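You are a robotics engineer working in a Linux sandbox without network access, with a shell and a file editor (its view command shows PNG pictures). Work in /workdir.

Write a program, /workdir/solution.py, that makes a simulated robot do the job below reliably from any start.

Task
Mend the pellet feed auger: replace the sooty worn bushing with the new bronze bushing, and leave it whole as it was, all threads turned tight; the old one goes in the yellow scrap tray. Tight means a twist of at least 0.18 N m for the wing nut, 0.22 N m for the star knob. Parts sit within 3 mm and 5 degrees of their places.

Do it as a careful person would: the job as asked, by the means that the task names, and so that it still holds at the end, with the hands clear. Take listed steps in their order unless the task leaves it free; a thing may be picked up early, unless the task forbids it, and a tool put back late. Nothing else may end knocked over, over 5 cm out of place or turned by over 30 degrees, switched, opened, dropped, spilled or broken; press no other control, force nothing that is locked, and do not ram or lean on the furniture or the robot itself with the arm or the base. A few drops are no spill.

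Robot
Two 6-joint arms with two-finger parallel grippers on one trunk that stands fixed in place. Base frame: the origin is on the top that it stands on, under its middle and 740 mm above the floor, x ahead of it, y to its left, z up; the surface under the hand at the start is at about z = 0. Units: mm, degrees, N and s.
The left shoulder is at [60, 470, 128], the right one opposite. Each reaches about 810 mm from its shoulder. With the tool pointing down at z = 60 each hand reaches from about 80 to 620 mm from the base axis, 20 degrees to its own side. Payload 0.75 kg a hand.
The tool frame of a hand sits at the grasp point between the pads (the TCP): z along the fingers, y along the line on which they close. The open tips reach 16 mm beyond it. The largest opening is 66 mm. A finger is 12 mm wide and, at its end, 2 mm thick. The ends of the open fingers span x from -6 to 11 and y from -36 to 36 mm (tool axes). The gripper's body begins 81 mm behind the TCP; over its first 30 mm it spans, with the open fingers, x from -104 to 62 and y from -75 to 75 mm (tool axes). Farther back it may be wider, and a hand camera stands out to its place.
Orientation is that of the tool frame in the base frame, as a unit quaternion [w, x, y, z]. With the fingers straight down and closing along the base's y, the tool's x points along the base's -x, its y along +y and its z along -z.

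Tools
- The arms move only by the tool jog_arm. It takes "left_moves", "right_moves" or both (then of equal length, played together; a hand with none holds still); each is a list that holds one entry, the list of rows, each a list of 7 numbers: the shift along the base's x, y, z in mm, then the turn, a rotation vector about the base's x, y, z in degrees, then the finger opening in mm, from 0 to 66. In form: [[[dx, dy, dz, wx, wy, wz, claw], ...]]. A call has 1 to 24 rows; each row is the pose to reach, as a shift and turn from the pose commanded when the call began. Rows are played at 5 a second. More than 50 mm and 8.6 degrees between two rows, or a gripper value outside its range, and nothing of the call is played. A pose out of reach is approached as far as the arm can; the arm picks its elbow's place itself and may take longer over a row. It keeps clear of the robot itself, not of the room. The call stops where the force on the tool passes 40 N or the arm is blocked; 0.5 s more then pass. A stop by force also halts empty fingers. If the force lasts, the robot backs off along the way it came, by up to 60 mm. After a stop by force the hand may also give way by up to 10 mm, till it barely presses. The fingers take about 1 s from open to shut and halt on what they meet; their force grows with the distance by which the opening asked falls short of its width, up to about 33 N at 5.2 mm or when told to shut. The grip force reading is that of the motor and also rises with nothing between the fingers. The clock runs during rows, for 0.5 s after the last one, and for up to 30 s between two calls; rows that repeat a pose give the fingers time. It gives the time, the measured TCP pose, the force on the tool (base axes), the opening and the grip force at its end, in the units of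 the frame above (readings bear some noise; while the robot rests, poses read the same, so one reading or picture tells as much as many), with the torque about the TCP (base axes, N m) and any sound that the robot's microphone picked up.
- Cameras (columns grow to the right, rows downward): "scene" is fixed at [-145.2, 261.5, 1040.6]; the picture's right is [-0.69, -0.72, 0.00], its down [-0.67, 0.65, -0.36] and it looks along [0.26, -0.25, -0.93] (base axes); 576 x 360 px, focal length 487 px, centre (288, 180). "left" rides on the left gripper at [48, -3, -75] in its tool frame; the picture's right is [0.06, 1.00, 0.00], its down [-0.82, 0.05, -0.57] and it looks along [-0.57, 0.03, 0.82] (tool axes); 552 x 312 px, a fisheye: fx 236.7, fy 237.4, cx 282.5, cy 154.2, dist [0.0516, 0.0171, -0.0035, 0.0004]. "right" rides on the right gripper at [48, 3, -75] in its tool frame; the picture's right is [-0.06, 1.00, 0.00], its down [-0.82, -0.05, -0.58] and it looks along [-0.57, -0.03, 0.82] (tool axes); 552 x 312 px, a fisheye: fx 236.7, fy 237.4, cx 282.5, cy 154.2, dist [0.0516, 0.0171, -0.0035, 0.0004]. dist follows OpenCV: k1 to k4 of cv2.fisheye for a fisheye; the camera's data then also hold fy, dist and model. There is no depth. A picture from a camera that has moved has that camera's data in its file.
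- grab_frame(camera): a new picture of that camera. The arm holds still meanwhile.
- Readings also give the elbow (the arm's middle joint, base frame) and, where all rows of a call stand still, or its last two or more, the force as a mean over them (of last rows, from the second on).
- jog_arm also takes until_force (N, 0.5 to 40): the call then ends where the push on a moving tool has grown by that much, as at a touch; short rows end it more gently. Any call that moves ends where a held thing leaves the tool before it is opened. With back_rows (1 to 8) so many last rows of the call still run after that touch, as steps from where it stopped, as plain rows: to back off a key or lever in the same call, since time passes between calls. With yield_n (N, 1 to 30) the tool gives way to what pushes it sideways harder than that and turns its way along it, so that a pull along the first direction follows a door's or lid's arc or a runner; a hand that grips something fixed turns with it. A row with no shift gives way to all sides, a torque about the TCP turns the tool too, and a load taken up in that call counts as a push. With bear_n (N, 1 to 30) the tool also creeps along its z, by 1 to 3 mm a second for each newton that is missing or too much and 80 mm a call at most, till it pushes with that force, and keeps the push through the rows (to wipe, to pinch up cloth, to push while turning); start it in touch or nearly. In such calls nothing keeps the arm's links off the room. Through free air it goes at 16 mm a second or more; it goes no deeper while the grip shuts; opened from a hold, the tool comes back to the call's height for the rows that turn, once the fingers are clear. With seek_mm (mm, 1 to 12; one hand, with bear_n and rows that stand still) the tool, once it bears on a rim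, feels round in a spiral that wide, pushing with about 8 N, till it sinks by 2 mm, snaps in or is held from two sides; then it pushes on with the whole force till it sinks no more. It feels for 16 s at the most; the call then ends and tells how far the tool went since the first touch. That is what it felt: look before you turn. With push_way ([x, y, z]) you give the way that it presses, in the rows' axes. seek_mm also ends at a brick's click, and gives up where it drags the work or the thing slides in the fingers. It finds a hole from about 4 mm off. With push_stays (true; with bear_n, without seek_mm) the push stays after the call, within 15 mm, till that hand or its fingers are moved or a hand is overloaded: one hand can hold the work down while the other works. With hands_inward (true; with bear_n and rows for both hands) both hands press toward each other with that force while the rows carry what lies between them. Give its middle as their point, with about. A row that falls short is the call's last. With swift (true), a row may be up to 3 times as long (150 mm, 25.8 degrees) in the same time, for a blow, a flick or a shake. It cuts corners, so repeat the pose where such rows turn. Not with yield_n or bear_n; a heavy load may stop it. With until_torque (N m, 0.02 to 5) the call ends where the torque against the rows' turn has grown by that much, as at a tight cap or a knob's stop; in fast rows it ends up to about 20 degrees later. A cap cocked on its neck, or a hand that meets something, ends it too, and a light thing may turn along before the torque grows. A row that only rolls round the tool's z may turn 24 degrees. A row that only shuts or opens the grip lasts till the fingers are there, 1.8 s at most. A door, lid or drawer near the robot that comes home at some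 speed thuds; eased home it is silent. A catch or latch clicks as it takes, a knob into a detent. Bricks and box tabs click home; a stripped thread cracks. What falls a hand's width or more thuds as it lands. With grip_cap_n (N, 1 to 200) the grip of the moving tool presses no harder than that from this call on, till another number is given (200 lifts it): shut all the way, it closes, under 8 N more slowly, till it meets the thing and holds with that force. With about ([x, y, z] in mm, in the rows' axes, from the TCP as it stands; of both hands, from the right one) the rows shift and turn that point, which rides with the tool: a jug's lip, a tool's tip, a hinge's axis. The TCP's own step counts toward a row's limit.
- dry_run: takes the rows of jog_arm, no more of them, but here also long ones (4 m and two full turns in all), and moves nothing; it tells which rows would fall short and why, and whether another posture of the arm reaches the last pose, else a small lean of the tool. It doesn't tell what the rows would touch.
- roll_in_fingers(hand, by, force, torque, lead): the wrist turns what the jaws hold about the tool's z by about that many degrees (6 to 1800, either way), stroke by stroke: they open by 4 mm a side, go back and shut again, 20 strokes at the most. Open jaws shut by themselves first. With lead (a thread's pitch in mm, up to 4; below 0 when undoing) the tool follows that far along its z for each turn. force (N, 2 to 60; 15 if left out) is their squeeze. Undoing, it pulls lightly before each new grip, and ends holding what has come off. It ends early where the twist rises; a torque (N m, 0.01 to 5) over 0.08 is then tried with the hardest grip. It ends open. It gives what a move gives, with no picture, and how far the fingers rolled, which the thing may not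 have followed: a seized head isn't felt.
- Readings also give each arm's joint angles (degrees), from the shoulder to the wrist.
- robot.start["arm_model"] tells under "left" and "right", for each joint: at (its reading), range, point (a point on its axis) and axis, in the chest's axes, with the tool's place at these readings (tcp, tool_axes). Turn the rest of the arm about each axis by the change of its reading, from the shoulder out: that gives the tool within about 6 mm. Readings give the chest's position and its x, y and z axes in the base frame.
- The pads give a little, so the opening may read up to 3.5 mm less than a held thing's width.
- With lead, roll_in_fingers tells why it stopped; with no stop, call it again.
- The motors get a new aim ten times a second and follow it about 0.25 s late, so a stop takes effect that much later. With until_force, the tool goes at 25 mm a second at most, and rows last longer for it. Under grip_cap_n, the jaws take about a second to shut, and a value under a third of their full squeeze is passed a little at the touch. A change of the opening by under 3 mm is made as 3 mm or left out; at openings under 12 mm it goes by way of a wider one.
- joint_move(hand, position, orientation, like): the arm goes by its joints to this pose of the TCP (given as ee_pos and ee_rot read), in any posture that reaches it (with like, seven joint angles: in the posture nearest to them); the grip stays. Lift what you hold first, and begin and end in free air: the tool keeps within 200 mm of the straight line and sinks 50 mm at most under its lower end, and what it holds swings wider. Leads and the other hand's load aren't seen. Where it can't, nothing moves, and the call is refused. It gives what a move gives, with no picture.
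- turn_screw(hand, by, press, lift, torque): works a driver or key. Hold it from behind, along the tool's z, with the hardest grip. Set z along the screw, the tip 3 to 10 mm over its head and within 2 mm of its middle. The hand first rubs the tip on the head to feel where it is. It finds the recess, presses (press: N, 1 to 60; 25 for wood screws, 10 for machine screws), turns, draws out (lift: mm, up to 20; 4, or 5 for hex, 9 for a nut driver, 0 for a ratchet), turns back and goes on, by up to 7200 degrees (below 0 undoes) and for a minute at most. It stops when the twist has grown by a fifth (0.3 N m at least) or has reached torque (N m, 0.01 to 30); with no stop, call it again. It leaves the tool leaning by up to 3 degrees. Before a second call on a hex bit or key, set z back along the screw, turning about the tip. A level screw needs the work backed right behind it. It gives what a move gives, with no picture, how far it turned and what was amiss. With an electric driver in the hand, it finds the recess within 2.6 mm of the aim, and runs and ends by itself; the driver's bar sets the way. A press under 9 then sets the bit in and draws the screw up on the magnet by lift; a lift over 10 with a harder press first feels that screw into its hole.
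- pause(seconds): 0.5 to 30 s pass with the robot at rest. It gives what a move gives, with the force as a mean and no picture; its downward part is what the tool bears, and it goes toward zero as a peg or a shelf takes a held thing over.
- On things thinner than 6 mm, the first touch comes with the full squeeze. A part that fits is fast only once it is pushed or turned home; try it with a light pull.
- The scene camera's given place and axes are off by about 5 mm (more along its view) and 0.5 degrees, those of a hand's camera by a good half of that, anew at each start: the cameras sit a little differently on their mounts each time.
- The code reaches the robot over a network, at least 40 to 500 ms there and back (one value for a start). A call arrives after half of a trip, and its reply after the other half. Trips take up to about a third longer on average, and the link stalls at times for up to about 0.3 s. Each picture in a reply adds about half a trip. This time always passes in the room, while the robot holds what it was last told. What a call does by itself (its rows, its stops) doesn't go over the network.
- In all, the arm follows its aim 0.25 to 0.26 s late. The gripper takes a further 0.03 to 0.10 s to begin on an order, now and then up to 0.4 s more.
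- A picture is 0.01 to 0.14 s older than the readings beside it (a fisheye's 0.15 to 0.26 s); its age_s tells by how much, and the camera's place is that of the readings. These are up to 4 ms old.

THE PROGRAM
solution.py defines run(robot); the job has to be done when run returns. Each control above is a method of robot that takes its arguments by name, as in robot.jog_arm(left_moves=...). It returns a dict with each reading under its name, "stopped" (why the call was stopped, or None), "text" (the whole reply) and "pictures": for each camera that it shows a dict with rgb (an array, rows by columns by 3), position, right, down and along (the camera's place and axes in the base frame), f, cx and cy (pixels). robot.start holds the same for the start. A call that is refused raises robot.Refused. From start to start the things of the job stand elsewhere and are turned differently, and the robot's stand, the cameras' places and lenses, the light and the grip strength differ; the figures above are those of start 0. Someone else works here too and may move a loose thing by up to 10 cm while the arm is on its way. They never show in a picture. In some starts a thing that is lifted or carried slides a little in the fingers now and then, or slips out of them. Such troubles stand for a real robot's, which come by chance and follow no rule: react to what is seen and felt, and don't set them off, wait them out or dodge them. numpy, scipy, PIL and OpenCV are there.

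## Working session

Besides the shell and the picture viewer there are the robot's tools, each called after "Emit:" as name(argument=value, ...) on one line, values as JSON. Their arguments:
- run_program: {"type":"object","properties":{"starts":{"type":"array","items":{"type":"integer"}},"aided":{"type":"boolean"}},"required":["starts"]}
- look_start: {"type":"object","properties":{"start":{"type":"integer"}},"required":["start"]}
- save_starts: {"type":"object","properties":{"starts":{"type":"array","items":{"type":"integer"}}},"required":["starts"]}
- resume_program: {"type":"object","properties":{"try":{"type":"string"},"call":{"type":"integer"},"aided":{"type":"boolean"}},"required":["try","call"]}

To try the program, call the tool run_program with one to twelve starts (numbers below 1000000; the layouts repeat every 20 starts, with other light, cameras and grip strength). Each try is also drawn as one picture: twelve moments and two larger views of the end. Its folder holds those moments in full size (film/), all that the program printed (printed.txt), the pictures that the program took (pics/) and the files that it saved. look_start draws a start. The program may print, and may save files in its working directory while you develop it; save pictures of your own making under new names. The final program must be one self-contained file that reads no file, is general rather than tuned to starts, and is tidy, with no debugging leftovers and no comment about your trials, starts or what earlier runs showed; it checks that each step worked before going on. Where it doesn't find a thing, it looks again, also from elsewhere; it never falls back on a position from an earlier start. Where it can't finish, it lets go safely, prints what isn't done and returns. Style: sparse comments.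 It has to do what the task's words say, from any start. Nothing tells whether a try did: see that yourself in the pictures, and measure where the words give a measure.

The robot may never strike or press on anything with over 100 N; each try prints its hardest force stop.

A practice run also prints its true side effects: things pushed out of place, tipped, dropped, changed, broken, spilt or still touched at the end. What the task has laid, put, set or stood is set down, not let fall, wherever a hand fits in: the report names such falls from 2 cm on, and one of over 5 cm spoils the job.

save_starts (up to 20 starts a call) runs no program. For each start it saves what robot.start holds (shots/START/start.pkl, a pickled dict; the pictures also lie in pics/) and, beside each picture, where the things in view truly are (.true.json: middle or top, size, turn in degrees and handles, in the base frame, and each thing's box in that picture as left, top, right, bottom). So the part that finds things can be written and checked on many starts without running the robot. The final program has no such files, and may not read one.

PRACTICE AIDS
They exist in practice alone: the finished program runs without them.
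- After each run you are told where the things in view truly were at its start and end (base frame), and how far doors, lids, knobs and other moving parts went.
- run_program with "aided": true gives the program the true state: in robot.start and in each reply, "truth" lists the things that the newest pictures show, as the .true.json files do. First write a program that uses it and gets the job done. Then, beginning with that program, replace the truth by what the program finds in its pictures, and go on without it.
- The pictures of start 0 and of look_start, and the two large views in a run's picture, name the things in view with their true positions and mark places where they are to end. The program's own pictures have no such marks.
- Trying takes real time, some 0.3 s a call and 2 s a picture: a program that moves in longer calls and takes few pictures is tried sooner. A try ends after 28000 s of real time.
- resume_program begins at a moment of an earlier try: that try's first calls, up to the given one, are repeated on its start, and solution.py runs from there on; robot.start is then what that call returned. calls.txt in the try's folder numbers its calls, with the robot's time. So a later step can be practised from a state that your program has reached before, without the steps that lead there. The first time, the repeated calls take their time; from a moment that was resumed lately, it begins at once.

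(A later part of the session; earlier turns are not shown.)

```bash
cd /workdir && wc -l src/*.py && cat src/65_bench.py
```

```text
   148 src/10_geom.py
   315 src/20_vision.py
   145 src/30_model.py
   314 src/40_robot.py
   201 src/50_plan.py
   142 src/60_find.py
   335 src/65_bench.py
   531 src/70_job.py
    11 src/80_run.py
  2142 total
class Bench:
    """What is known of the things on the table, and the moving about and looking that keeps it true."""

    HOVER = 35.0
    ON_TABLE = 2, 2, 1.5, 0.01, 0.01, 6  # how far a fit may move a loose part

    def __init__(self, robot):
        self.robot, self.cal, self.table = robot, Calibration(), Table()
        self.arms = [Arm(robot, name, self.cal) for name in ("left", "right")]
        shaft = (SHAFT_TOP, 3.0), (SHAFT_THREAD, 2.4)
        self.old = Part("worn bushing", BUSHING, (0, 0, 82), shaft)
        self.new = Part("new bushing", BUSHING, (0, 0, 82), (*shaft, (SHOULDER, 0.5), (94, 0.5)), "bronze", pinned=False)
        self.plate = Part("retainer plate", PLATE, (0, 0, 106), (*shaft, (SHOULDER, 0.8), (STUD_TOP, 0.9), (STUD_THREAD, 1.0)), "red")
        self.nuts = [Part(f"{which} wing nut", NUT, (STUD * i, 0, STUD_THREAD), [(STUD_TOP, 0.7)])
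                     for which, i in (("first", 1), ("second", -1))]
        self.gear = Part("drive gear", GEAR, (0, 0, SHOULDER), [(SHAFT_TOP, 0.9), (SHAFT_THREAD, 0.4)])
        self.knob = Part("star knob", KNOB, (0, 0, SHAFT_THREAD), [(SHAFT_TOP, 0.7)])
        self.parts = [self.old, self.new, self.plate, *self.nuts, self.gear, self.knob]
        self.tray, self.scene_shift = None, np.zeros(3)

    @property
    def arm(self):
        """The arm that works on the auger."""
        return self.arms[0]

    def where(self, part):
        return self.cal.auger() @ part.pose if part.pinned else part.pose

    def holder(self, part):
        return next((arm for arm in self.arms if arm.load is part), None)

    def lying(self, without=None):
        """The parts that are in no hand and whose place is known."""
        return [p for p in self.parts if p is not without and p.pose is not None]

    def things(self, without=None):
        """Points on the auger, the tray and the parts."""
        points = [carry(self.cal.auger(), HOUSING_POINTS), *(carry(self.where(p), p.kind.points) for p in self.lying(without))]
        return np.vstack(points + ([] if self.tray is None else [carry(self.tray, TRAY_POINTS)]))

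    def planner(self, arm, without=None):
        return Planner(arm, np.vstack([self.things(without), self.table.obstacles]))

    def hiders(self, arm, without=None):
        """What may hide edges, as (solids, pose)."""
        solids = [(p.kind.bulk, self.where(p)) for p in self.lying(without)]
        return solids + ([(arm.load.kind.bulk, arm.tool @ arm.grasp)] if arm.load else [])

    def check_load(self, arm):
        if arm.has_lost():
            part, arm.load = arm.load, None
            part.lose(arm.tool @ arm.grasp, slipped=True)
            raise Trouble(f"the {part.name} slipped out of the fingers")

    def go(self, arm, goal, claw=66.0):
        """Takes the hand through free air to a true pose, or to joint angles; a hand that holds something stays shut."""
        claw = None if arm.load else claw
        q = goal if np.ndim(goal) == 1 else arm.reach(goal, spare=0.4)
        for _ in range(0 if q is None else 2):
            if arm.adrift:
                arm.resync()
            for leg in self.planner(arm).route(q, max(arm.opening, claw or 0)):
                reply = arm.travel(leg, claw)
                self.check_load(arm)
                if reply["stopped"]:
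                    break
            if np.abs(arm.q - q).max() < 2.5:
                return
            arm.adrift = True
        arm.shunned.append(goal if q is None else arm.tool_at(q))
        raise Trouble("the arm finds no way to a pose")

    def home(self, arm):
        if np.abs(arm.q - Arm.HOME).max() > 3:
            self.go(arm, Arm.HOME)

    def use(self, arm):
        """Clears the other arm away, and calibrates this one before its first work."""
        self.home(self.arms[arm is self.arm])
        if not arm.calibrated and not self.calibrate(arm):
            raise Trouble(f"the {arm.name} hand cannot make out the auger")

    def glance(self, arm, target, distance, floor, turn=0.0, slant=15.0):
        """Takes the hand, no lower than floor, to where its camera looks down on the target; tells whether it can."""
        hands, costs = [], []
        for lean in (20, 5, 35, -10, -25, -40):
            for aside in (0, 25, -25, 55, -55, 90, -90):
                hand = hand_pose((0, 0, 0), heading(target - arm.shoulder) + arm.side * (turn + aside), lean)
                hand[:3, 3] = target - carry(hand, arm.lens[:3, 3] + rot(-Y * 18) @ Z * distance)
                hands.append(raised(hand, max(0, floor - hand[2, 3])))
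                costs.append(abs(lean - slant) / 25 + abs(aside) / 60)
        found = self.planner(arm).cheapest(np.array(hands), costs, (66.0, 0, False))
        if found:
            self.go(arm, hands[found[0][1]])
        return bool(found)

    def see_auger(self, arm, wide=False):
        view, to_auger = arm.look(), inv(self.cal.auger())
        plated = self.plate.pinned and self.plate.pose[2, 3] < self.plate.seat[2, 3] + 3
        shape = HOUSING + [SEATED_PLATE] * int(plated)
        others = [(solids, to_auger @ T) for solids, T in self.hiders(arm, self.plate if plated else None)]
        if wide and arm.opening > 60:
            arm.fit_fingers(view)
        view.fits = arm.fit_auger(view, shape, others, wide)
        return view

    def calibrate(self, arm):
        """Looks at the auger from several sides; tells whether it is there."""
        good = 0
        for n, turn in enumerate((60, 0, -60, 120, 20, -100, 80)):
            if self.glance(arm, self.cal.auger()[:3, 3] + Z * 100, *((215, 225) if good else (275, 290)), turn):
                good += self.see_auger(arm, wide=True).fits
            if good >= 4 or (n >= 2 and not good):
                break
        arm.calibrated = good >= 2
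        return arm.calibrated

    def scene(self):
        for arm in self.arms:
            self.home(arm)
        view = View(self.robot.grab_frame(camera="scene")["pictures"]["scene"])
        view.pose = pose(p=self.scene_shift) @ view.read
        return view

    def overview(self, arm):
        """Pictures of the table from high above."""
        self.home(self.arms[arm is self.arm])
        return [self.see_auger(arm) if arm.calibrated else arm.look()
                for x, y in ((230, -140), (180, 60), (330, 60), (180, 300), (330, 420))
                if self.glance(arm, np.array([x, y * arm.side, 0.0]), 420, 305)]

    def sweeps(self, near, views=None):
        """Ever wider looks for something, each a list of views."""
        if views:
            yield views
        arm = next((arm for arm in self.arms if arm.load), self.arm)
        if near is not None:
            self.use(arm)
            for turn in (0, 80):
                yield [arm.look()] if self.glance(arm, near * (1, 1, 0), 330, 200, turn) else []
        yield [self.scene(), *self.overview(arm)]
        self.use(self.arms[arm is self.arm])
        yield self.overview(self.arms[arm is self.arm])

    def find_auger(self, views):
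        """Tries the likeliest places of the auger until a hand's camera bears one out."""
        found = [(score, T, view) for view in views for score, T in self.table.spot(view, *AUGER_MARK) if score > 0.2]
        for _, T, view in sorted(found, key=lambda place: -place[0])[:3]:
            self.cal.suppose(T)
            self.table.assume_full(T[:3, 3])
            self.arms.sort(key=lambda arm: norm(arm.shoulder - T[:3, 3]))
            self.home(self.arms[1])
            if self.calibrate(self.arm):
                self.scene_shift += (self.cal.auger()[:3, 3] - T[:3, 3]) * (view.k is None)
                return True
        self.table = Table()
        return False

    def find_tray(self, views=None):
        for views in self.sweeps(None if views else self.tray[:3, 3], views):
            found = [(score + 0.1 * (view.k is not None), T) for view in views
                     for score, T in self.table.spot(view, *TRAY_MARK) if score > 0.25]
            if found:
                self.tray = max(found, key=lambda place: place[0])[1]
                return
        raise Trouble("the yellow tray is not to be found")

    def see_tray(self, arm):
        """Corrects the tray's place from just above it, or seeks it if it has gone."""
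        view = arm.look()
        T, share = fit_part(view, TRAY, slide_into_place([view], TRAY, self.tray, square(16, 1))[0], np.diag(np.square([6, 6, 2, 0.3, 0.3, 4])),
                            (9, 7, 5, 4, 3, 2, 2), self.hiders(arm), step=3)
        if share < 0.55:
            self.find_tray()
            raise Trouble("the tray is not where it was")
        self.tray = upright(T[:3, 3] * (1, 1, 0), yaw_of(T))

    def survey(self):
        scene = self.scene()
        if not (self.arm.calibrated or self.find_auger([scene, View(self.robot.start["pictures"]["scene"])])
                or any(self.find_auger(self.overview(arm)) for arm in list(self.arms))):
            raise Trouble("the auger is not to be found")
        scene.pose = pose(p=self.scene_shift) @ scene.read
        views = [scene, *self.overview(self.arm)]
        self.find_tray(views)
        self.table.chart(views, self.cal.auger()[:3, 3], self.things())
        if not self.search(self.new, views):
            raise Trouble("the new bushing is not to be found")
        self.table.chart(views, self.cal.auger()[:3, 3], self.things())

    def match(self, view, shape, guesses, spread, camera=None, others=()):
        """Fits the edges from each guess; gives the best pose and its share of edges met."""
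        fits = [fit_part(view, shape, guess, np.diag(np.square(spread)), (7, 5, 4, 3, 2, 2), others, camera) for guess in guesses]
        return max(fits, key=lambda fit: fit[1])

    def see_part(self, arm, part, guesses=None):
        """Corrects the part's pose from a close look; tells whether it is there."""
        view, shape = self.see_auger(arm) if part.pinned else arm.look(), part.kind.shape(part.tilt())
        turns = {NUT: range(-75, 91, 15), KNOB: range(-24, 25, 12), GEAR: (-5, 0, 5)}.get(part.kind, (0,))
        guesses = [rolled(T, turn) for T in guesses or [self.where(part)] for turn in (turns if part.tilt() < 30 else (0,))]
        if not part.pinned:
            guesses = [raised(T, max(0, -part.kind.floor(T))) for T in guesses]
            guesses += [slide_into_place([view], shape, T, square(13, 1))[0] for T in guesses]
        T, share = self.match(view, shape, guesses, [0.7, 0.7, 2, 0.3, 0.3, 6] if part.pinned else self.ON_TABLE,
                              others=[(HOUSING, self.cal.auger()), *self.hiders(arm, part)])
        if share < 0.55:
            return False
        local = inv(self.cal.auger()) @ T
        part.pose = upright((*part.seat[:2, 3], local[2, 3]), yaw_of(local)) if part.pinned else T
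        return True

    def see_load(self, arm, view=None):
        """Finds how the part sits in the fingers, also where it has slid or swung in them."""
        view, part = view or arm.look(), arm.load
        self.check_load(arm)
        shape, spread = part.kind.shape(part.tilt()), [1.5, 0.3, 1.5, 0.7, 0.8, 5 if part.kind is NUT else 2]
        guesses, pads = [rolled(arm.grasp, turn) for turn in ((0, -12, 12, -24, 24) if shape is NUT.edges else (0,))], pose(p=Z * PADS)
        T, share = self.match(view, shape, guesses, spread, arm.mount())
        for tips, gain in (((0,), 0.08), ((-8, 8, -16, 16), 0.2)):
            if share < 0.7:
                shifted = [pads @ pose(rot(Y * tip), (x, 0, z)) @ inv(pads) @ guess
                           for guess in guesses for x in (-4, 0, 4) for z in (0, 4) for tip in tips]
                other = self.match(view, shape, shifted, spread, arm.mount())
                T, share = other if other[1] > share + gain else (T, share)
        if share > 0.55:
            arm.grasp = T
        return view

    def blobs(self, part, views, obstacles):
        """Where, within the hands' reach, the views show something that may be the part; the likeliest first."""
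        def likelihood(score, p):
            near = self.cal.auger()[:3, 3] if part.last_seen is None else part.last_seen
            in_vain = sum(norm(p - place) < 25 for place in part.sought)
            return score * 0.3 ** in_vain * (0.3 + self.table.bareness(p)) / (1 + (norm((p - near)[:2]) / 200) ** 2)

        points, high = np.vstack([self.things(part), obstacles]), part.kind.high
        found = self.table.blobs(views, points, part.colour, high[:2] if part.kind is PLATE else high[[0, 0]])
        found.sort(key=lambda blob: -likelihood(blob[0], blob[1][:3, 3]))
        vacant = self.vacant(part)
        return [T for _, T in found if T[0, 3] > 10 and vacant(T[:3, 3]) and min(norm(T[:3, 3] - arm.shoulder) for arm in self.arms) < 640]

    def vacant(self, part, level=0.0):
        """A function that tells whether the other things leave a place on this level to the part."""
        points = np.vstack([self.things(part), FIXTURES])
        tree = KDTree(points[np.abs(points[:, 2] - level - 25) < 20, :2])
        return lambda p: tree.query(p[..., :2])[0] > 6.5

    def recognise(self, part, views, T, leaning=False):
        """The pose around T at which the views show the part best, and how well they do; it may also lean on something."""
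        kind, shifts, others = part.kind, square(36, 1.5), [(HOUSING, self.cal.auger()), *self.hiders(self.arm, part)]
        shifts, best = shifts[self.vacant(part, T[2, 3])(T[:2, 3] + shifts)], (None, 0.0)
        rests = kind.rests + [(tilt, spin) for tilt in (33, 55) for spin in range(0, kind.period, 45) if leaning]

        def fitted(view, guess, spread, reaches):
            return fit_part(view, kind.sides, guess, np.diag(np.square(spread)), reaches, others)[0]

        for tilt, alike in itertools.groupby(rests if len(shifts) else (), key=lambda rest: rest[0]):
            yaws = range(0, 360, 15) if tilt % 180 else range(0, kind.period, 5 if kind is GEAR else 15)
            found = [slide_into_place(views, kind.sides, rolled(T, yaw) @ kind.laid(*rest), shifts) for rest in alike for yaw in yaws]
            for guess, _ in sorted(found, key=lambda place: -place[1])[:3]:
                for spread, doubt in [(self.ON_TABLE, 0.05 * ((tilt, 0) not in kind.rests and tilt < 60)), ((1, 1, 1, 5, 5, 5), 0.05)][:1 + leaning]:
                    for view in views * 2:
                        guess = fitted(view, guess, spread, (5, 3, 2))
                    score = np.mean([likeness(view, kind.sides, fitted(view, guess, [0.3] * 3 + [1] * 3, (2, 2)), others) for view in views])
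                    doubt += 0.04 * max(0, abs(kind.floor(guess) - T[2, 3]) - 3)
                    best = max(best, (guess, score - doubt), key=lambda fit: fit[1])
        # On bare table little else can look like it.
        return best[0], best[1] * (1 + 0.35 * self.table.bareness(T[:3, 3]))

    def inspect(self, part, blob):
        """Looks closely at something on the table, from above and aslant; tells whether the looks show the part."""
        def look(T, *way):
            return [arm.look()] if any(self.glance(arm, T[:3, 3] + Z * 10, distance, 80, *way) for distance in (150, 210)) else []

        for arm in sorted(self.arms, key=lambda arm: norm(blob[:3, 3] - arm.shoulder) > 560):
            if arm.load or norm(blob[:3, 3] - arm.shoulder) > 760:
                continue
            self.use(arm)
            views = look(blob)
            if views:
                T, score = self.recognise(part, views, blob)
                if score > 0.3:
                    blob = upright(part.kind.middle(T) * (1, 1, 0))
                    T, score = self.recognise(part, views + look(blob, 70, -10), blob, leaning=True)
                part.pose = T if score > part.kind.alike else None
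                return part.pose is not None
        return False

    def on_pin(self, part):
        """Looks from two sides whether a part that is lost is on its pin."""
        kind = part.kind
        heights = (0, kind.travel) if kind.pitch else (0, *(gate - part.seat[2, 3] for gate, _ in part.gates[1:]))
        for turn in (45, -35):
            if self.glance(self.arm, carry(self.cal.auger() @ part.seat, Z * 20), 160, SHAFT_TOP + 55, turn):
                part.pinned, part.pose = True, part.seat
                if self.see_part(self.arm, part, [raised(self.where(part), height) for height in heights]):
                    if kind.pitch:
                        part.put_on(kind.travel if part.height() > kind.travel - 3.5 else part.height(), yaw_of(part.pose))
                    return True
                part.pinned, part.pose = False, None
        return False

    def on_auger(self, part):
        """Looks whether a part that has slipped lies or leans on top of the auger."""
        for x in sorted((-50, 0, 50), key=lambda x: abs(x - part.seat[0, 3])):
            tile = self.cal.auger() @ upright((x, 0, STUD_THREAD if self.plate.pinned else 94))
            views = [self.see_auger(self.arm) for turn in (-50, 30, 110) if self.glance(self.arm, tile[:3, 3], 170, SHAFT_TOP + 55, turn)]
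            T, score = self.recognise(part, views, tile, leaning=True) if len(views) > 1 else (None, 0)
            if score > part.kind.alike:
                part.pose = T
                return True
        return False

    def on_table(self, part, views):
        for views in filter(None, self.sweeps(part.last_seen, views)):
            wide = len(views) > 1 or part.last_seen is None
            # Close to an obstacle the part may have been charted as a piece of it.
            for obstacles, count in ((self.table.obstacles, 3), (FIXTURES, 2))[:1 + wide]:
                blobs = [T for T in self.blobs(part, views, obstacles) if wide or norm((T[:3, 3] - part.last_seen)[:2]) < 200]
                for blob in blobs[:count]:
                    part.sought.append(blob[:3, 3])
                    if self.inspect(part, blob):
                        part.sought.pop()
                        return True
        return False

    def search(self, part, views=None):
        """Looks for a part whose place is not known; tells whether it is known now."""
        if part.pose is not None or self.holder(part):
            return True
        if part.aloft:
            self.use(self.arm)
        return part.aloft and (self.on_pin(part) or self.on_auger(part)) or self.on_table(part, views)
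```

```bash
cd /workdir && sed -n 1,420p src/70_job.py
```

```text
class Pin:
    """Where a pin may be, beside its supposed place, judged by where a part has passed or caught on it."""

    GRID = np.mgrid[-6:6.1:0.3, -6:6.1:0.3].transpose(1, 2, 0)

    def __init__(self):
        self.chance = (1 + (self.GRID ** 2).sum(2) / 6) ** -2.5

    def note(self, offset, play, passed):
        within = 1 / (1 + (np.linalg.norm(self.GRID - offset, axis=2) / (play + (0.8 if passed else 0.4))) ** 6)
        self.chance *= 0.03 + within if passed else 1 - 0.9 * within

    def likeliest(self):
        return self.GRID.reshape(-1, 2)[cv2.GaussianBlur(self.chance, (0, 0), 2).argmax()]


class Job(Bench):
    """The steps of the repair. Each goes on from however the things then are, so it can be tried again."""

    TIGHT = 0.55  # read at the wrist, whose own friction is in it

    def steps(self):
        stack = [self.plate, *self.nuts, self.gear, self.knob]
        return [("find the auger, the tray and the new bushing", self.survey, ()),
                *((f"take off the {part.name}", self.take_off, (part,)) for part in stack[::-1]),
                ("put the worn bushing in the tray", self.scrap, ()),
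                *((f"fit the {part.name}", self.fit, (part,)) for part in (self.new, *stack)),
                ("clear the hands", self.withdraw, ())]

    def spots(self, part, tilt=0.0, near=None, avoid=()):
        """Free places on the table for the part, tilted so far, away from the places to avoid and from where others were lost."""
        room, cells = self.table.room(self.things(part)), self.table.cells(20)
        near = self.cal.auger()[:3, 3] + (30, 190 * self.arm.side, 0) if near is None else near
        half, end = (20, 50) if part.kind is PLATE else (part.kind.high[0], 0)
        tall = self.table.obstacles[self.table.obstacles[:, 2] > 160] * (1, 1, 0)
        cells = cells[room(cells) > half + 25]
        cells = cells[(np.linalg.norm(cells - near, axis=1) < 260) | (cells.sum(1) % 40 == 0)]
        # A part is easiest to take again far from tall things, from the arms' feet and from the table's ends.
        costs = [norm(p - near) / 120 + (130 - np.linalg.norm(tall - p, axis=1).min(initial=130)) / 30 + max(0, abs(p[1]) - 400) / 40
                 + max(0, 250 - min(norm((p - arm.shoulder)[:2]) for arm in self.arms)) / 30 for p in cells]
        hands = ([hand_pose(p + Z * PADS, heading(p - arm.shoulder)) for p in cells] for arm in self.arms)
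        strain = np.minimum(*(arm.strain(arm.postures(np.reshape(poses, (-1, 4, 4)))) for arm, poses in zip(self.arms, hands)))
        costs = np.add(costs, np.clip(8 * (strain - 0.7), 0, 4))
        for place in (*avoid, *(p.last_seen for p in self.parts if p.pose is None and not self.holder(p))):
            costs += 4 * (np.linalg.norm((cells - place)[:, :2], axis=1) < 80)
        poses = np.reshape([upright(p, yaw) for p in cells for yaw in range(0, 360, 30)], (-1, 4, 4))
        free = room(carry_all(poses, np.outer((-end, 0, end), X))).min(1) - half
        costs = np.repeat(costs, 12) + np.maximum(0, 50 - free) / 12
        best = [i for i in np.argsort(costs) if free[i] > 25]
        return Places(costs[best], poses[best] @ part.kind.laid(tilt), self.HOVER)

    def seats(self, part):
        seat, rise = self.cal.auger() @ part.seat, part.top + 12 - part.seat[2, 3]
        turns = np.arange(0, 360, 180 if part.kind is PLATE else 15)
        return Places(3.0 * (part.kind in (GEAR, PLATE)) * (turns > 0), np.array([rolled(seat, turn) for turn in turns]), max(self.HOVER, rise))

    def in_tray(self):
        poses = np.array([upright((x, y, TRAY_FLOOR), yaw) for x in range(-36, 37, 12) for y in range(-20, 21, 10) for yaw in range(0, 360, 15)])
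        return Places(np.linalg.norm(poses[:, :2, 3], axis=1) / 40, self.tray @ poses @ BUSHING.laid(self.old.tilt()), self.HOVER + 10)

    def rise(self, part):
        """How far a part must rise to be clear of its pin or of the things around it."""
        return max(self.HOVER, part.top + 10 - part.pose[2, 3]) if part.pinned else self.HOVER

    def hold(self, arm, part, places):
        return self.planner(arm, part).hold(part.kind, self.where(part), self.rise(part), places)

    def close_on(self, arm, part):
        """Shuts the fingers on the part; tells whether they have it."""
        arm.grip(0)
        return abs(arm.opening - part.kind.grip(part.pose)[1]) < 5

    def take(self, arm, part, places):
        """Grips the part so that it can go to one of the places; gives its pose in the hand."""
        self.use(arm)
        kind = part.kind
        for _ in range(3):
            source, hold, rise = self.where(part), self.hold(arm, part, places), self.rise(part)
            if hold is None:
                raise Trouble(f"no way to grip the {part.name}")
            self.go(arm, raised(source @ hold, rise), kind.grip(source)[2])
            if rise > self.HOVER + 5:
                arm.move(raised(source @ hold, self.HOVER))
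            seen = self.see_part(arm, part)
            if not seen and not part.pinned:
                part.lose(source)
                raise Trouble(f"the {part.name} is not where it was")
            moved = gap(self.where(part), source)
            if kind.period == 15 and part.tilt() < 30:
                hold = rolled(np.eye(4), -moved[5]) @ hold
            elif abs(moved[5]) > 12:
                continue
            break
        goal = self.where(part) @ hold
        if norm(moved[:2]) > 2.5:
            arm.move(raised(goal, self.HOVER - 8))
        arm.approach(goal)
        if not self.close_on(arm, part):
            if not (seen and part.pinned):
                part.lose(source)
            raise Trouble(f"the fingers missed the {part.name}")
        grasp = inv(arm.tool) @ self.where(part)
        grasp[1, 3] = -grasp[1, 2] * kind.grip(part.pose)[0]
        return grasp

    def pick(self, arm, part, places):
        self.lift(arm, part, self.take(arm, part, places))

    def lift(self, arm, part, grasp):
        rise = self.rise(part)
        arm.take_up(part, grasp)
        arm.move(raised(arm.tool, rise), 8)
        self.check_load(arm)
        self.see_load(arm)

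    def hover(self, arm, places):
        """Takes the held part to just above the best of the places, which it gives."""
        place = self.planner(arm).place_for_load(places)
        if place is None:
            raise Trouble(f"no place for the {arm.load.name}")
        self.go(arm, raised(place @ inv(arm.grasp), places.rise))
        return place

    def set_down(self, arm, places):
        part, place = arm.load, self.hover(arm, places)
        self.see_load(arm)
        goal = place @ inv(arm.grasp)
        arm.move(raised(goal, 7), 8)
        for depth in (2, 4.5, 7, 9.5):
            self.check_load(arm)
            if arm.adrift:
                break
            arm.move(raised(goal, -depth), 3)
            if arm.tool[2, 3] - goal[2, 3] + depth > 1.5:
                break
        self.check_load(arm)
        off = gap(arm.tool @ arm.grasp, place)
        if off[2] > 8:
            self.table.bare &= np.linalg.norm(self.table.grid - place[:3, 3], axis=2) > 40
            raise Trouble(f"something is in the way of the {part.name}")
        arm.load, part.pose = None, nudge(place, off * (1, 1, 0, 0, 0, 1))
        self.let_go(arm)
        if not self.see_part(arm, part):
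            part.lose(place)
            raise Trouble(f"the {part.name} does not stand where it was put")

    def let_go(self, arm):
        arm.release()
        arm.move(raised(arm.tool, self.HOVER), 10)

    def relay(self, part, places, arms):
        """An arm and spots to which it can take the part as it lies, so that one of the arms gets it to the places."""
        spots = self.spots(part, part.tilt(), MIDDLE)
        middles = carry_all(spots.poses, [Z * part.kind.grip(part.pose)[0]])[:, 0]
        carriers = [arm for arm in self.arms if self.hold(arm, part, spots) is not None]
        for second in arms if carriers else ():
            planner, untried, good = self.planner(second, part), np.ones(len(middles), bool), []
            while untried.any() and len(good) < 24:
                distance = np.linalg.norm(middles - middles[untried.argmax()], axis=1)
                untried &= distance > 45
                here = np.flatnonzero(distance < 1)
                if part.kind.period == 15 and part.tilt() % 179 < 1:
                    good += list(here) * (planner.hold(part.kind, spots.poses[here[0]], spots.rise, places) is not None)
                else:
                    good += [i for i in here if planner.hold(part.kind, spots.poses[i], spots.rise, places) is not None]
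            good = Places(spots.costs[good], spots.poses[good], spots.rise)
            for first in carriers:
                if self.hold(first, part, good) is not None:
                    return first, good
        return None, None

    def rough_way(self, part):
        """An arm, an opening and two poses of its hand: one that gets at the part as it lies, one that sets it on a free spot."""
        ground = upright((*part.kind.middle(part.pose)[:2], max(part.kind.floor(part.pose), 0)), yaw_of(part.pose))
        spots, holds = self.spots(part, 0, MIDDLE, [ground[:3, 3]]), list(part.kind.rough_holds(part.pose))
        offsets = (self.table.obstacles - ground[:3, 3]) * (1, 1, 0)
        away = np.exp(-np.linalg.norm(offsets, axis=1) / 40) @ offsets
        # The charted obstacles are drawn too large, so a part at their foot may have some of that margin.
        for margin, arm in itertools.product((0, 15, 30, 45, 60), self.arms):
            planner = Planner(arm, np.vstack([self.things(part), FIXTURES, self.table.obstacles + margin * away / norm(away)]))
            options = [(cost, opening, hands[i]) for opening, hands, costs in holds
                       for cost, i in planner.cheapest(hands, costs, (opening, self.HOVER, False), most=len(hands))]
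            for _, opening, hand in sorted(options, key=lambda option: option[0]):
                ends = spots.poses @ inv(ground) @ hand
                for _, k in planner.cheapest(ends, spots.costs, (opening, self.HOVER, False)):
                    return arm, opening, hand, ends[k]
        part.lose(part.pose)
        raise Trouble(f"no hand can get at the {part.name}")

    def rescue(self, part):
        """Takes a part that allows no proper hold where it lies to a free spot, with any grip at all."""
        source, (arm, opening, hand, end) = part.pose, self.rough_way(part)
        if not arm.calibrated:
            self.use(arm)
            return part.lose(source)
        self.use(arm)
        self.go(arm, raised(hand, self.HOVER), opening)
        part.lose(source)
        arm.approach(hand)
        arm.grip(0)
        part.pose = source
        arm.take_up(part, inv(hand) @ source)
        arm.move(raised(arm.tool, self.HOVER), 8)
        self.check_load(arm)
        self.go(arm, raised(end, self.HOVER))
        arm.move(end, 5)
        arm.load = None
        part.lose(end)
        self.let_go(arm)

    def uncover(self, part):
        """Shifts the loose parts, the nearest first, till the lost one shows where one of them lay; tells whether it does."""
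        loose = [p for p in self.lying() if not p.pinned and p not in (self.old, *part.not_behind)]
        for other in sorted(loose, key=lambda p: norm(p.pose[:3, 3] - part.last_seen)):
            place = other.kind.middle(other.pose) * (1, 1, 0)
            spots = self.spots(other, other.tilt(), avoid=[place])
            self.set_down(self.fetch(other, lambda: spots, self.arms), spots)
            part.not_behind.append(other)
            if self.inspect(part, upright(place)):
                return True
        return False

    def locate(self, part):
        """Finds the part; one that has fallen on top of the auger is brought down to the table."""
        for _ in range(3):
            if not (self.search(part) or self.uncover(part)):
                raise Trouble(f"the {part.name} is not to be found")
            if part.pose is None or part.pinned or part.kind.floor(part.pose) < 40:
                return
            if part.tilt() < 8 and self.hold(self.arm, part, self.spots(part)) is not None:
                self.pick(self.arm, part, self.spots(part))
                self.put_aside(self.arm)
            else:
                self.rescue(part)
        raise Trouble(f"the {part.name} stays on the auger")

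    def fetch(self, part, wanted, arms):
        """Gets the part into one of these arms' hands so that it can go to one of the places wanted(); rights it on the way."""
        self.locate(part)
        if part.pinned and part.kind.pitch:
            self.unscrew(self.arm, part)
        if self.holder(part):
            self.put_aside(self.holder(part))
        for _ in range(8):
            self.locate(part)
            places = wanted()
            goals, hands = places, arms
            if part.tilt() > tilt_of(places.poses[0]) + 30:
                goals, hands = self.spots(part, 90 * (part.tilt() > 105), part.pose[:3, 3]), self.arms
            arm = next((arm for arm in hands if self.hold(arm, part, goals) is not None), None)
            if arm is None:
                arm, goals = self.relay(part, goals, hands)
            if arm is None and part.pinned:
                raise Trouble(f"no way to grip the {part.name}")
            if arm is None:
                self.rescue(part)
                continue
            self.pick(arm, part, goals)
            if goals is places:
                return arm
            self.set_down(arm, goals)
        raise Trouble(f"the {part.name} cannot be set upright")

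    def put_aside(self, arm):
        """Sets the held part down, upright if the hand can."""
        part = arm.load
        near = None if arm is self.arm else arm.tool[:3, 3] * (1, 1, 0)
        for tilt in (0, part.tilt(), 90):
            spots = self.spots(part, tilt, near)
            if self.planner(arm).place_for_load(spots) is not None:
                break
        self.set_down(arm, spots)

    def on_thread(self, part, hold, lower=0.8):
        """The pose, before any roll, of a hand that has this hold on a nut or knob; off the seat there is room to grip lower."""
        return raised(self.cal.auger() @ part.seat @ hold, max(0, part.height() - lower))

    def seize(self, arm, part, places, first):
        """Grips a nut or knob on its pin, rolled as near to first as its shape allows; gives the hold and that roll."""
        self.use(arm)
        kind, opening, height, way = part.kind, part.kind.grip(part.pose)[2], part.height(), np.sign(90 - first)
        hold = self.planner(arm, part).hold(kind, self.cal.auger() @ part.seat, self.HOVER, places, strokes=True)
        if hold is None:
            raise Trouble(f"no way to turn the {part.name}")

        def roll():
            return first + way * (way * (yaw_of(hold) - yaw_of(part.pose) - first) % kind.period)

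        self.go(arm, raised(rolled(self.on_thread(part, hold), roll()), self.HOVER), opening)
        if not self.see_part(arm, part):
            part.lose(self.where(part))
            if not self.on_pin(part):
                raise Trouble(f"the {part.name} is not to be seen")
        part.put_on(part.height() if part.height() > height + 2.5 else height, yaw_of(part.pose))
        goal = raised(rolled(self.on_thread(part, hold), roll()), lean_of(hold) / 10 * abs(np.sin(np.radians(roll()))))
        self.go(arm, raised(goal, self.HOVER - 5), opening)
        arm.approach(goal)
        if not self.close_on(arm, part):
            raise Trouble(f"the fingers missed the {part.name}")
        return hold, roll()

    def regrip(self, arm, part, hold, start, stop):
        """Opens, rolls from start to stop above the part, and shuts again."""
        end, n = self.on_thread(part, hold), max(1, int(np.ceil(abs(stop - start) / 23)))
        over = [raised(rolled(end, start + (stop - start) * t), hop(lean_of(end), t)) for t in np.arange(n + 1) / n]
        goal = rolled(end, stop)
        arm.follow([arm.tool, arm.tool, *over, raised(goal, 8), goal], [arm.claw] + [STROKE_OPEN] * (n + 4), learn=0.4)
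        arm.arrive(goal, 1.5, 1.2)
        if not self.close_on(arm, part):
            raise Trouble(f"the fingers lost the {part.name}")

    def stroke(self, arm, end, start, stop, rise, step, aside=np.eye(4), **options):
        """Rolls the shut hand, which is aside of the pose end, from start to stop while it rises; gives how far it got."""
        n, before = max(1, int(np.ceil(abs(stop - start) / step))), arm.q[5]
        goals = [raised(rolled(end, start + (stop - start) * t), rise * t) @ aside for t in np.arange(1, n + 1) / n]
        stopped = arm.follow(goals, eager=0, **options)["stopped"]
        rolled_by = abs(arm.q[5] - before)
        if not stopped and rolled_by < abs(stop - start) - 45:
            arm.shunned.append(raised(end, self.HOVER))
            raise Trouble("the wrist cannot turn there")
        return rolled_by, stopped

    def comes_off(self, arm):
        """Pulls lightly at the gripped part."""
        before = arm.tool
        for pull in (5, 8):
            arm.move(raised(before, pull), 3)
            if arm.tool[2, 3] - before[2, 3] > pull / 2 + 1:
                return True
            if arm.tool[2, 3] - before[2, 3] < 1.2:
                break
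        arm.move(before, 4, eager=0)
        return False

    def unscrew(self, arm, part):
        """Undoes a nut or knob and lifts it off."""
        kind, part.threaded = part.kind, False
        last_turn = kind.travel - 0.8 * kind.pitch
        if part.height() > last_turn:
            grasp = self.take(arm, part, self.spots(part))
            if self.comes_off(arm):
                return self.lift(arm, part, grasp)
            part.put_on(last_turn, yaw_of(part.pose))
            self.let_go(arm)
        hold, start = self.seize(arm, part, self.spots(part), 183)
        for _ in range(24):
            gain = min(kind.pitch * start / 360, kind.travel - part.height())
            _, stopped = self.stroke(arm, self.on_thread(part, hold), start, 0, gain, 20)
            part.put_on(part.height() + gain, yaw_of(hold))
            if part.height() > last_turn and self.comes_off(arm):
                return self.lift(arm, part, rolled(inv(hold), yaw_of(hold)))
            if stopped:
                raise Trouble(f"the {part.name} does not turn")
            start = 180
            self.regrip(arm, part, hold, 0, start)
        raise Trouble(f"the {part.name} does not come off")

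    def insert(self, arm, part):
        """Lowers the held part onto its pin, trying again nearby where it catches; gives the hand's pose there."""
        kind = part.kind
        seat = self.planner(arm).place_for_load(self.seats(part))
        if seat is None:
            raise Trouble(f"no way to bring the {part.name} to its seat")
        seat, planned, bottom = inv(self.cal.auger()) @ seat, arm.grasp, part.seat[2, 3] + kind.travel

        def yaw():
            """A nut or knob that has turned in the fingers goes on turned, as the wrist needs all of its range."""
            return yaw_of(seat) + (kind.pitch > 0) * (yaw_of(inv(planned)) - yaw_of(inv(arm.grasp)))

        def hand(z, offset=(0, 0), twist=0.0):
            return self.cal.auger() @ upright((*(part.seat[:2, 3] + offset), z), yaw() + twist) @ inv(arm.grasp)

        def foot():
            self.check_load(arm)
            return (inv(self.cal.auger()) @ arm.tool @ arm.grasp)[:3, 3] - (*part.seat[:2, 3], 0)

        def caught(gate):
            return foot()[2] > gate - 2.8

        def stir(gate, twist):
            middle = foot()[:2]
            for lap in np.arange(36, 1081, 36).reshape(3, -1):
                if caught(gate):
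                    arm.follow([hand(gate - 5, middle + rot(Z * a)[:2, 0] * (0.6 + a / 360), twist) for a in lap])

        def has_slid():
            before = arm.grasp
            self.see_load(arm)
            return norm(gap(arm.grasp, before)[:3]) > 1.2

        self.go(arm, hand(part.top + 12))
        self.see_load(arm, self.see_auger(arm))
        if arm.reach(hand(bottom), spare=0.7) is None:
            raise Trouble(f"the {part.name} is askew in the fingers")
        pin, twist, drift = Pin(), 0.0, np.zeros(2)
        for gate, play in part.gates:
            for n in range(12):
                offset = pin.likeliest()
                if n and kind is PLATE and gate <= STUD_TOP:
                    twist = (0, 1.2, -1.2, 0, 2.4, -2.4)[n % 6]
                if n or gate == part.top or play < 1:
                    arm.move(hand(gate + 4, offset, twist), 5)
                    arm.settle(hand(gate + 4, offset, twist), 0.5, 2.0, tries=1 + (gate == part.top))
                    self.check_load(arm)
                arm.move(hand(gate - 5.5, offset - drift, twist), 2.5)
                if caught(gate) and gate < part.top:
                    stir(gate, twist)
                    pin = Pin() if has_slid() else pin
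                elif caught(gate):
                    drift = np.clip(drift + 0.7 * (foot()[:2] - offset), -2.5, 2.5)
                pin.note(foot()[:2], play, not caught(gate))
                if not caught(gate):
                    break
                arm.move(raised(arm.tool, 5), 5)
                pin = Pin() if n % 2 and has_slid() else pin
            else:
                raise Trouble(f"the {part.name} does not go on")
        offset = pin.likeliest()
        arm.move(hand(bottom - 3.5, offset, twist), 3)
        if foot()[2] > bottom + 3 and not (has_slid() and foot()[2] < bottom + 3):
```

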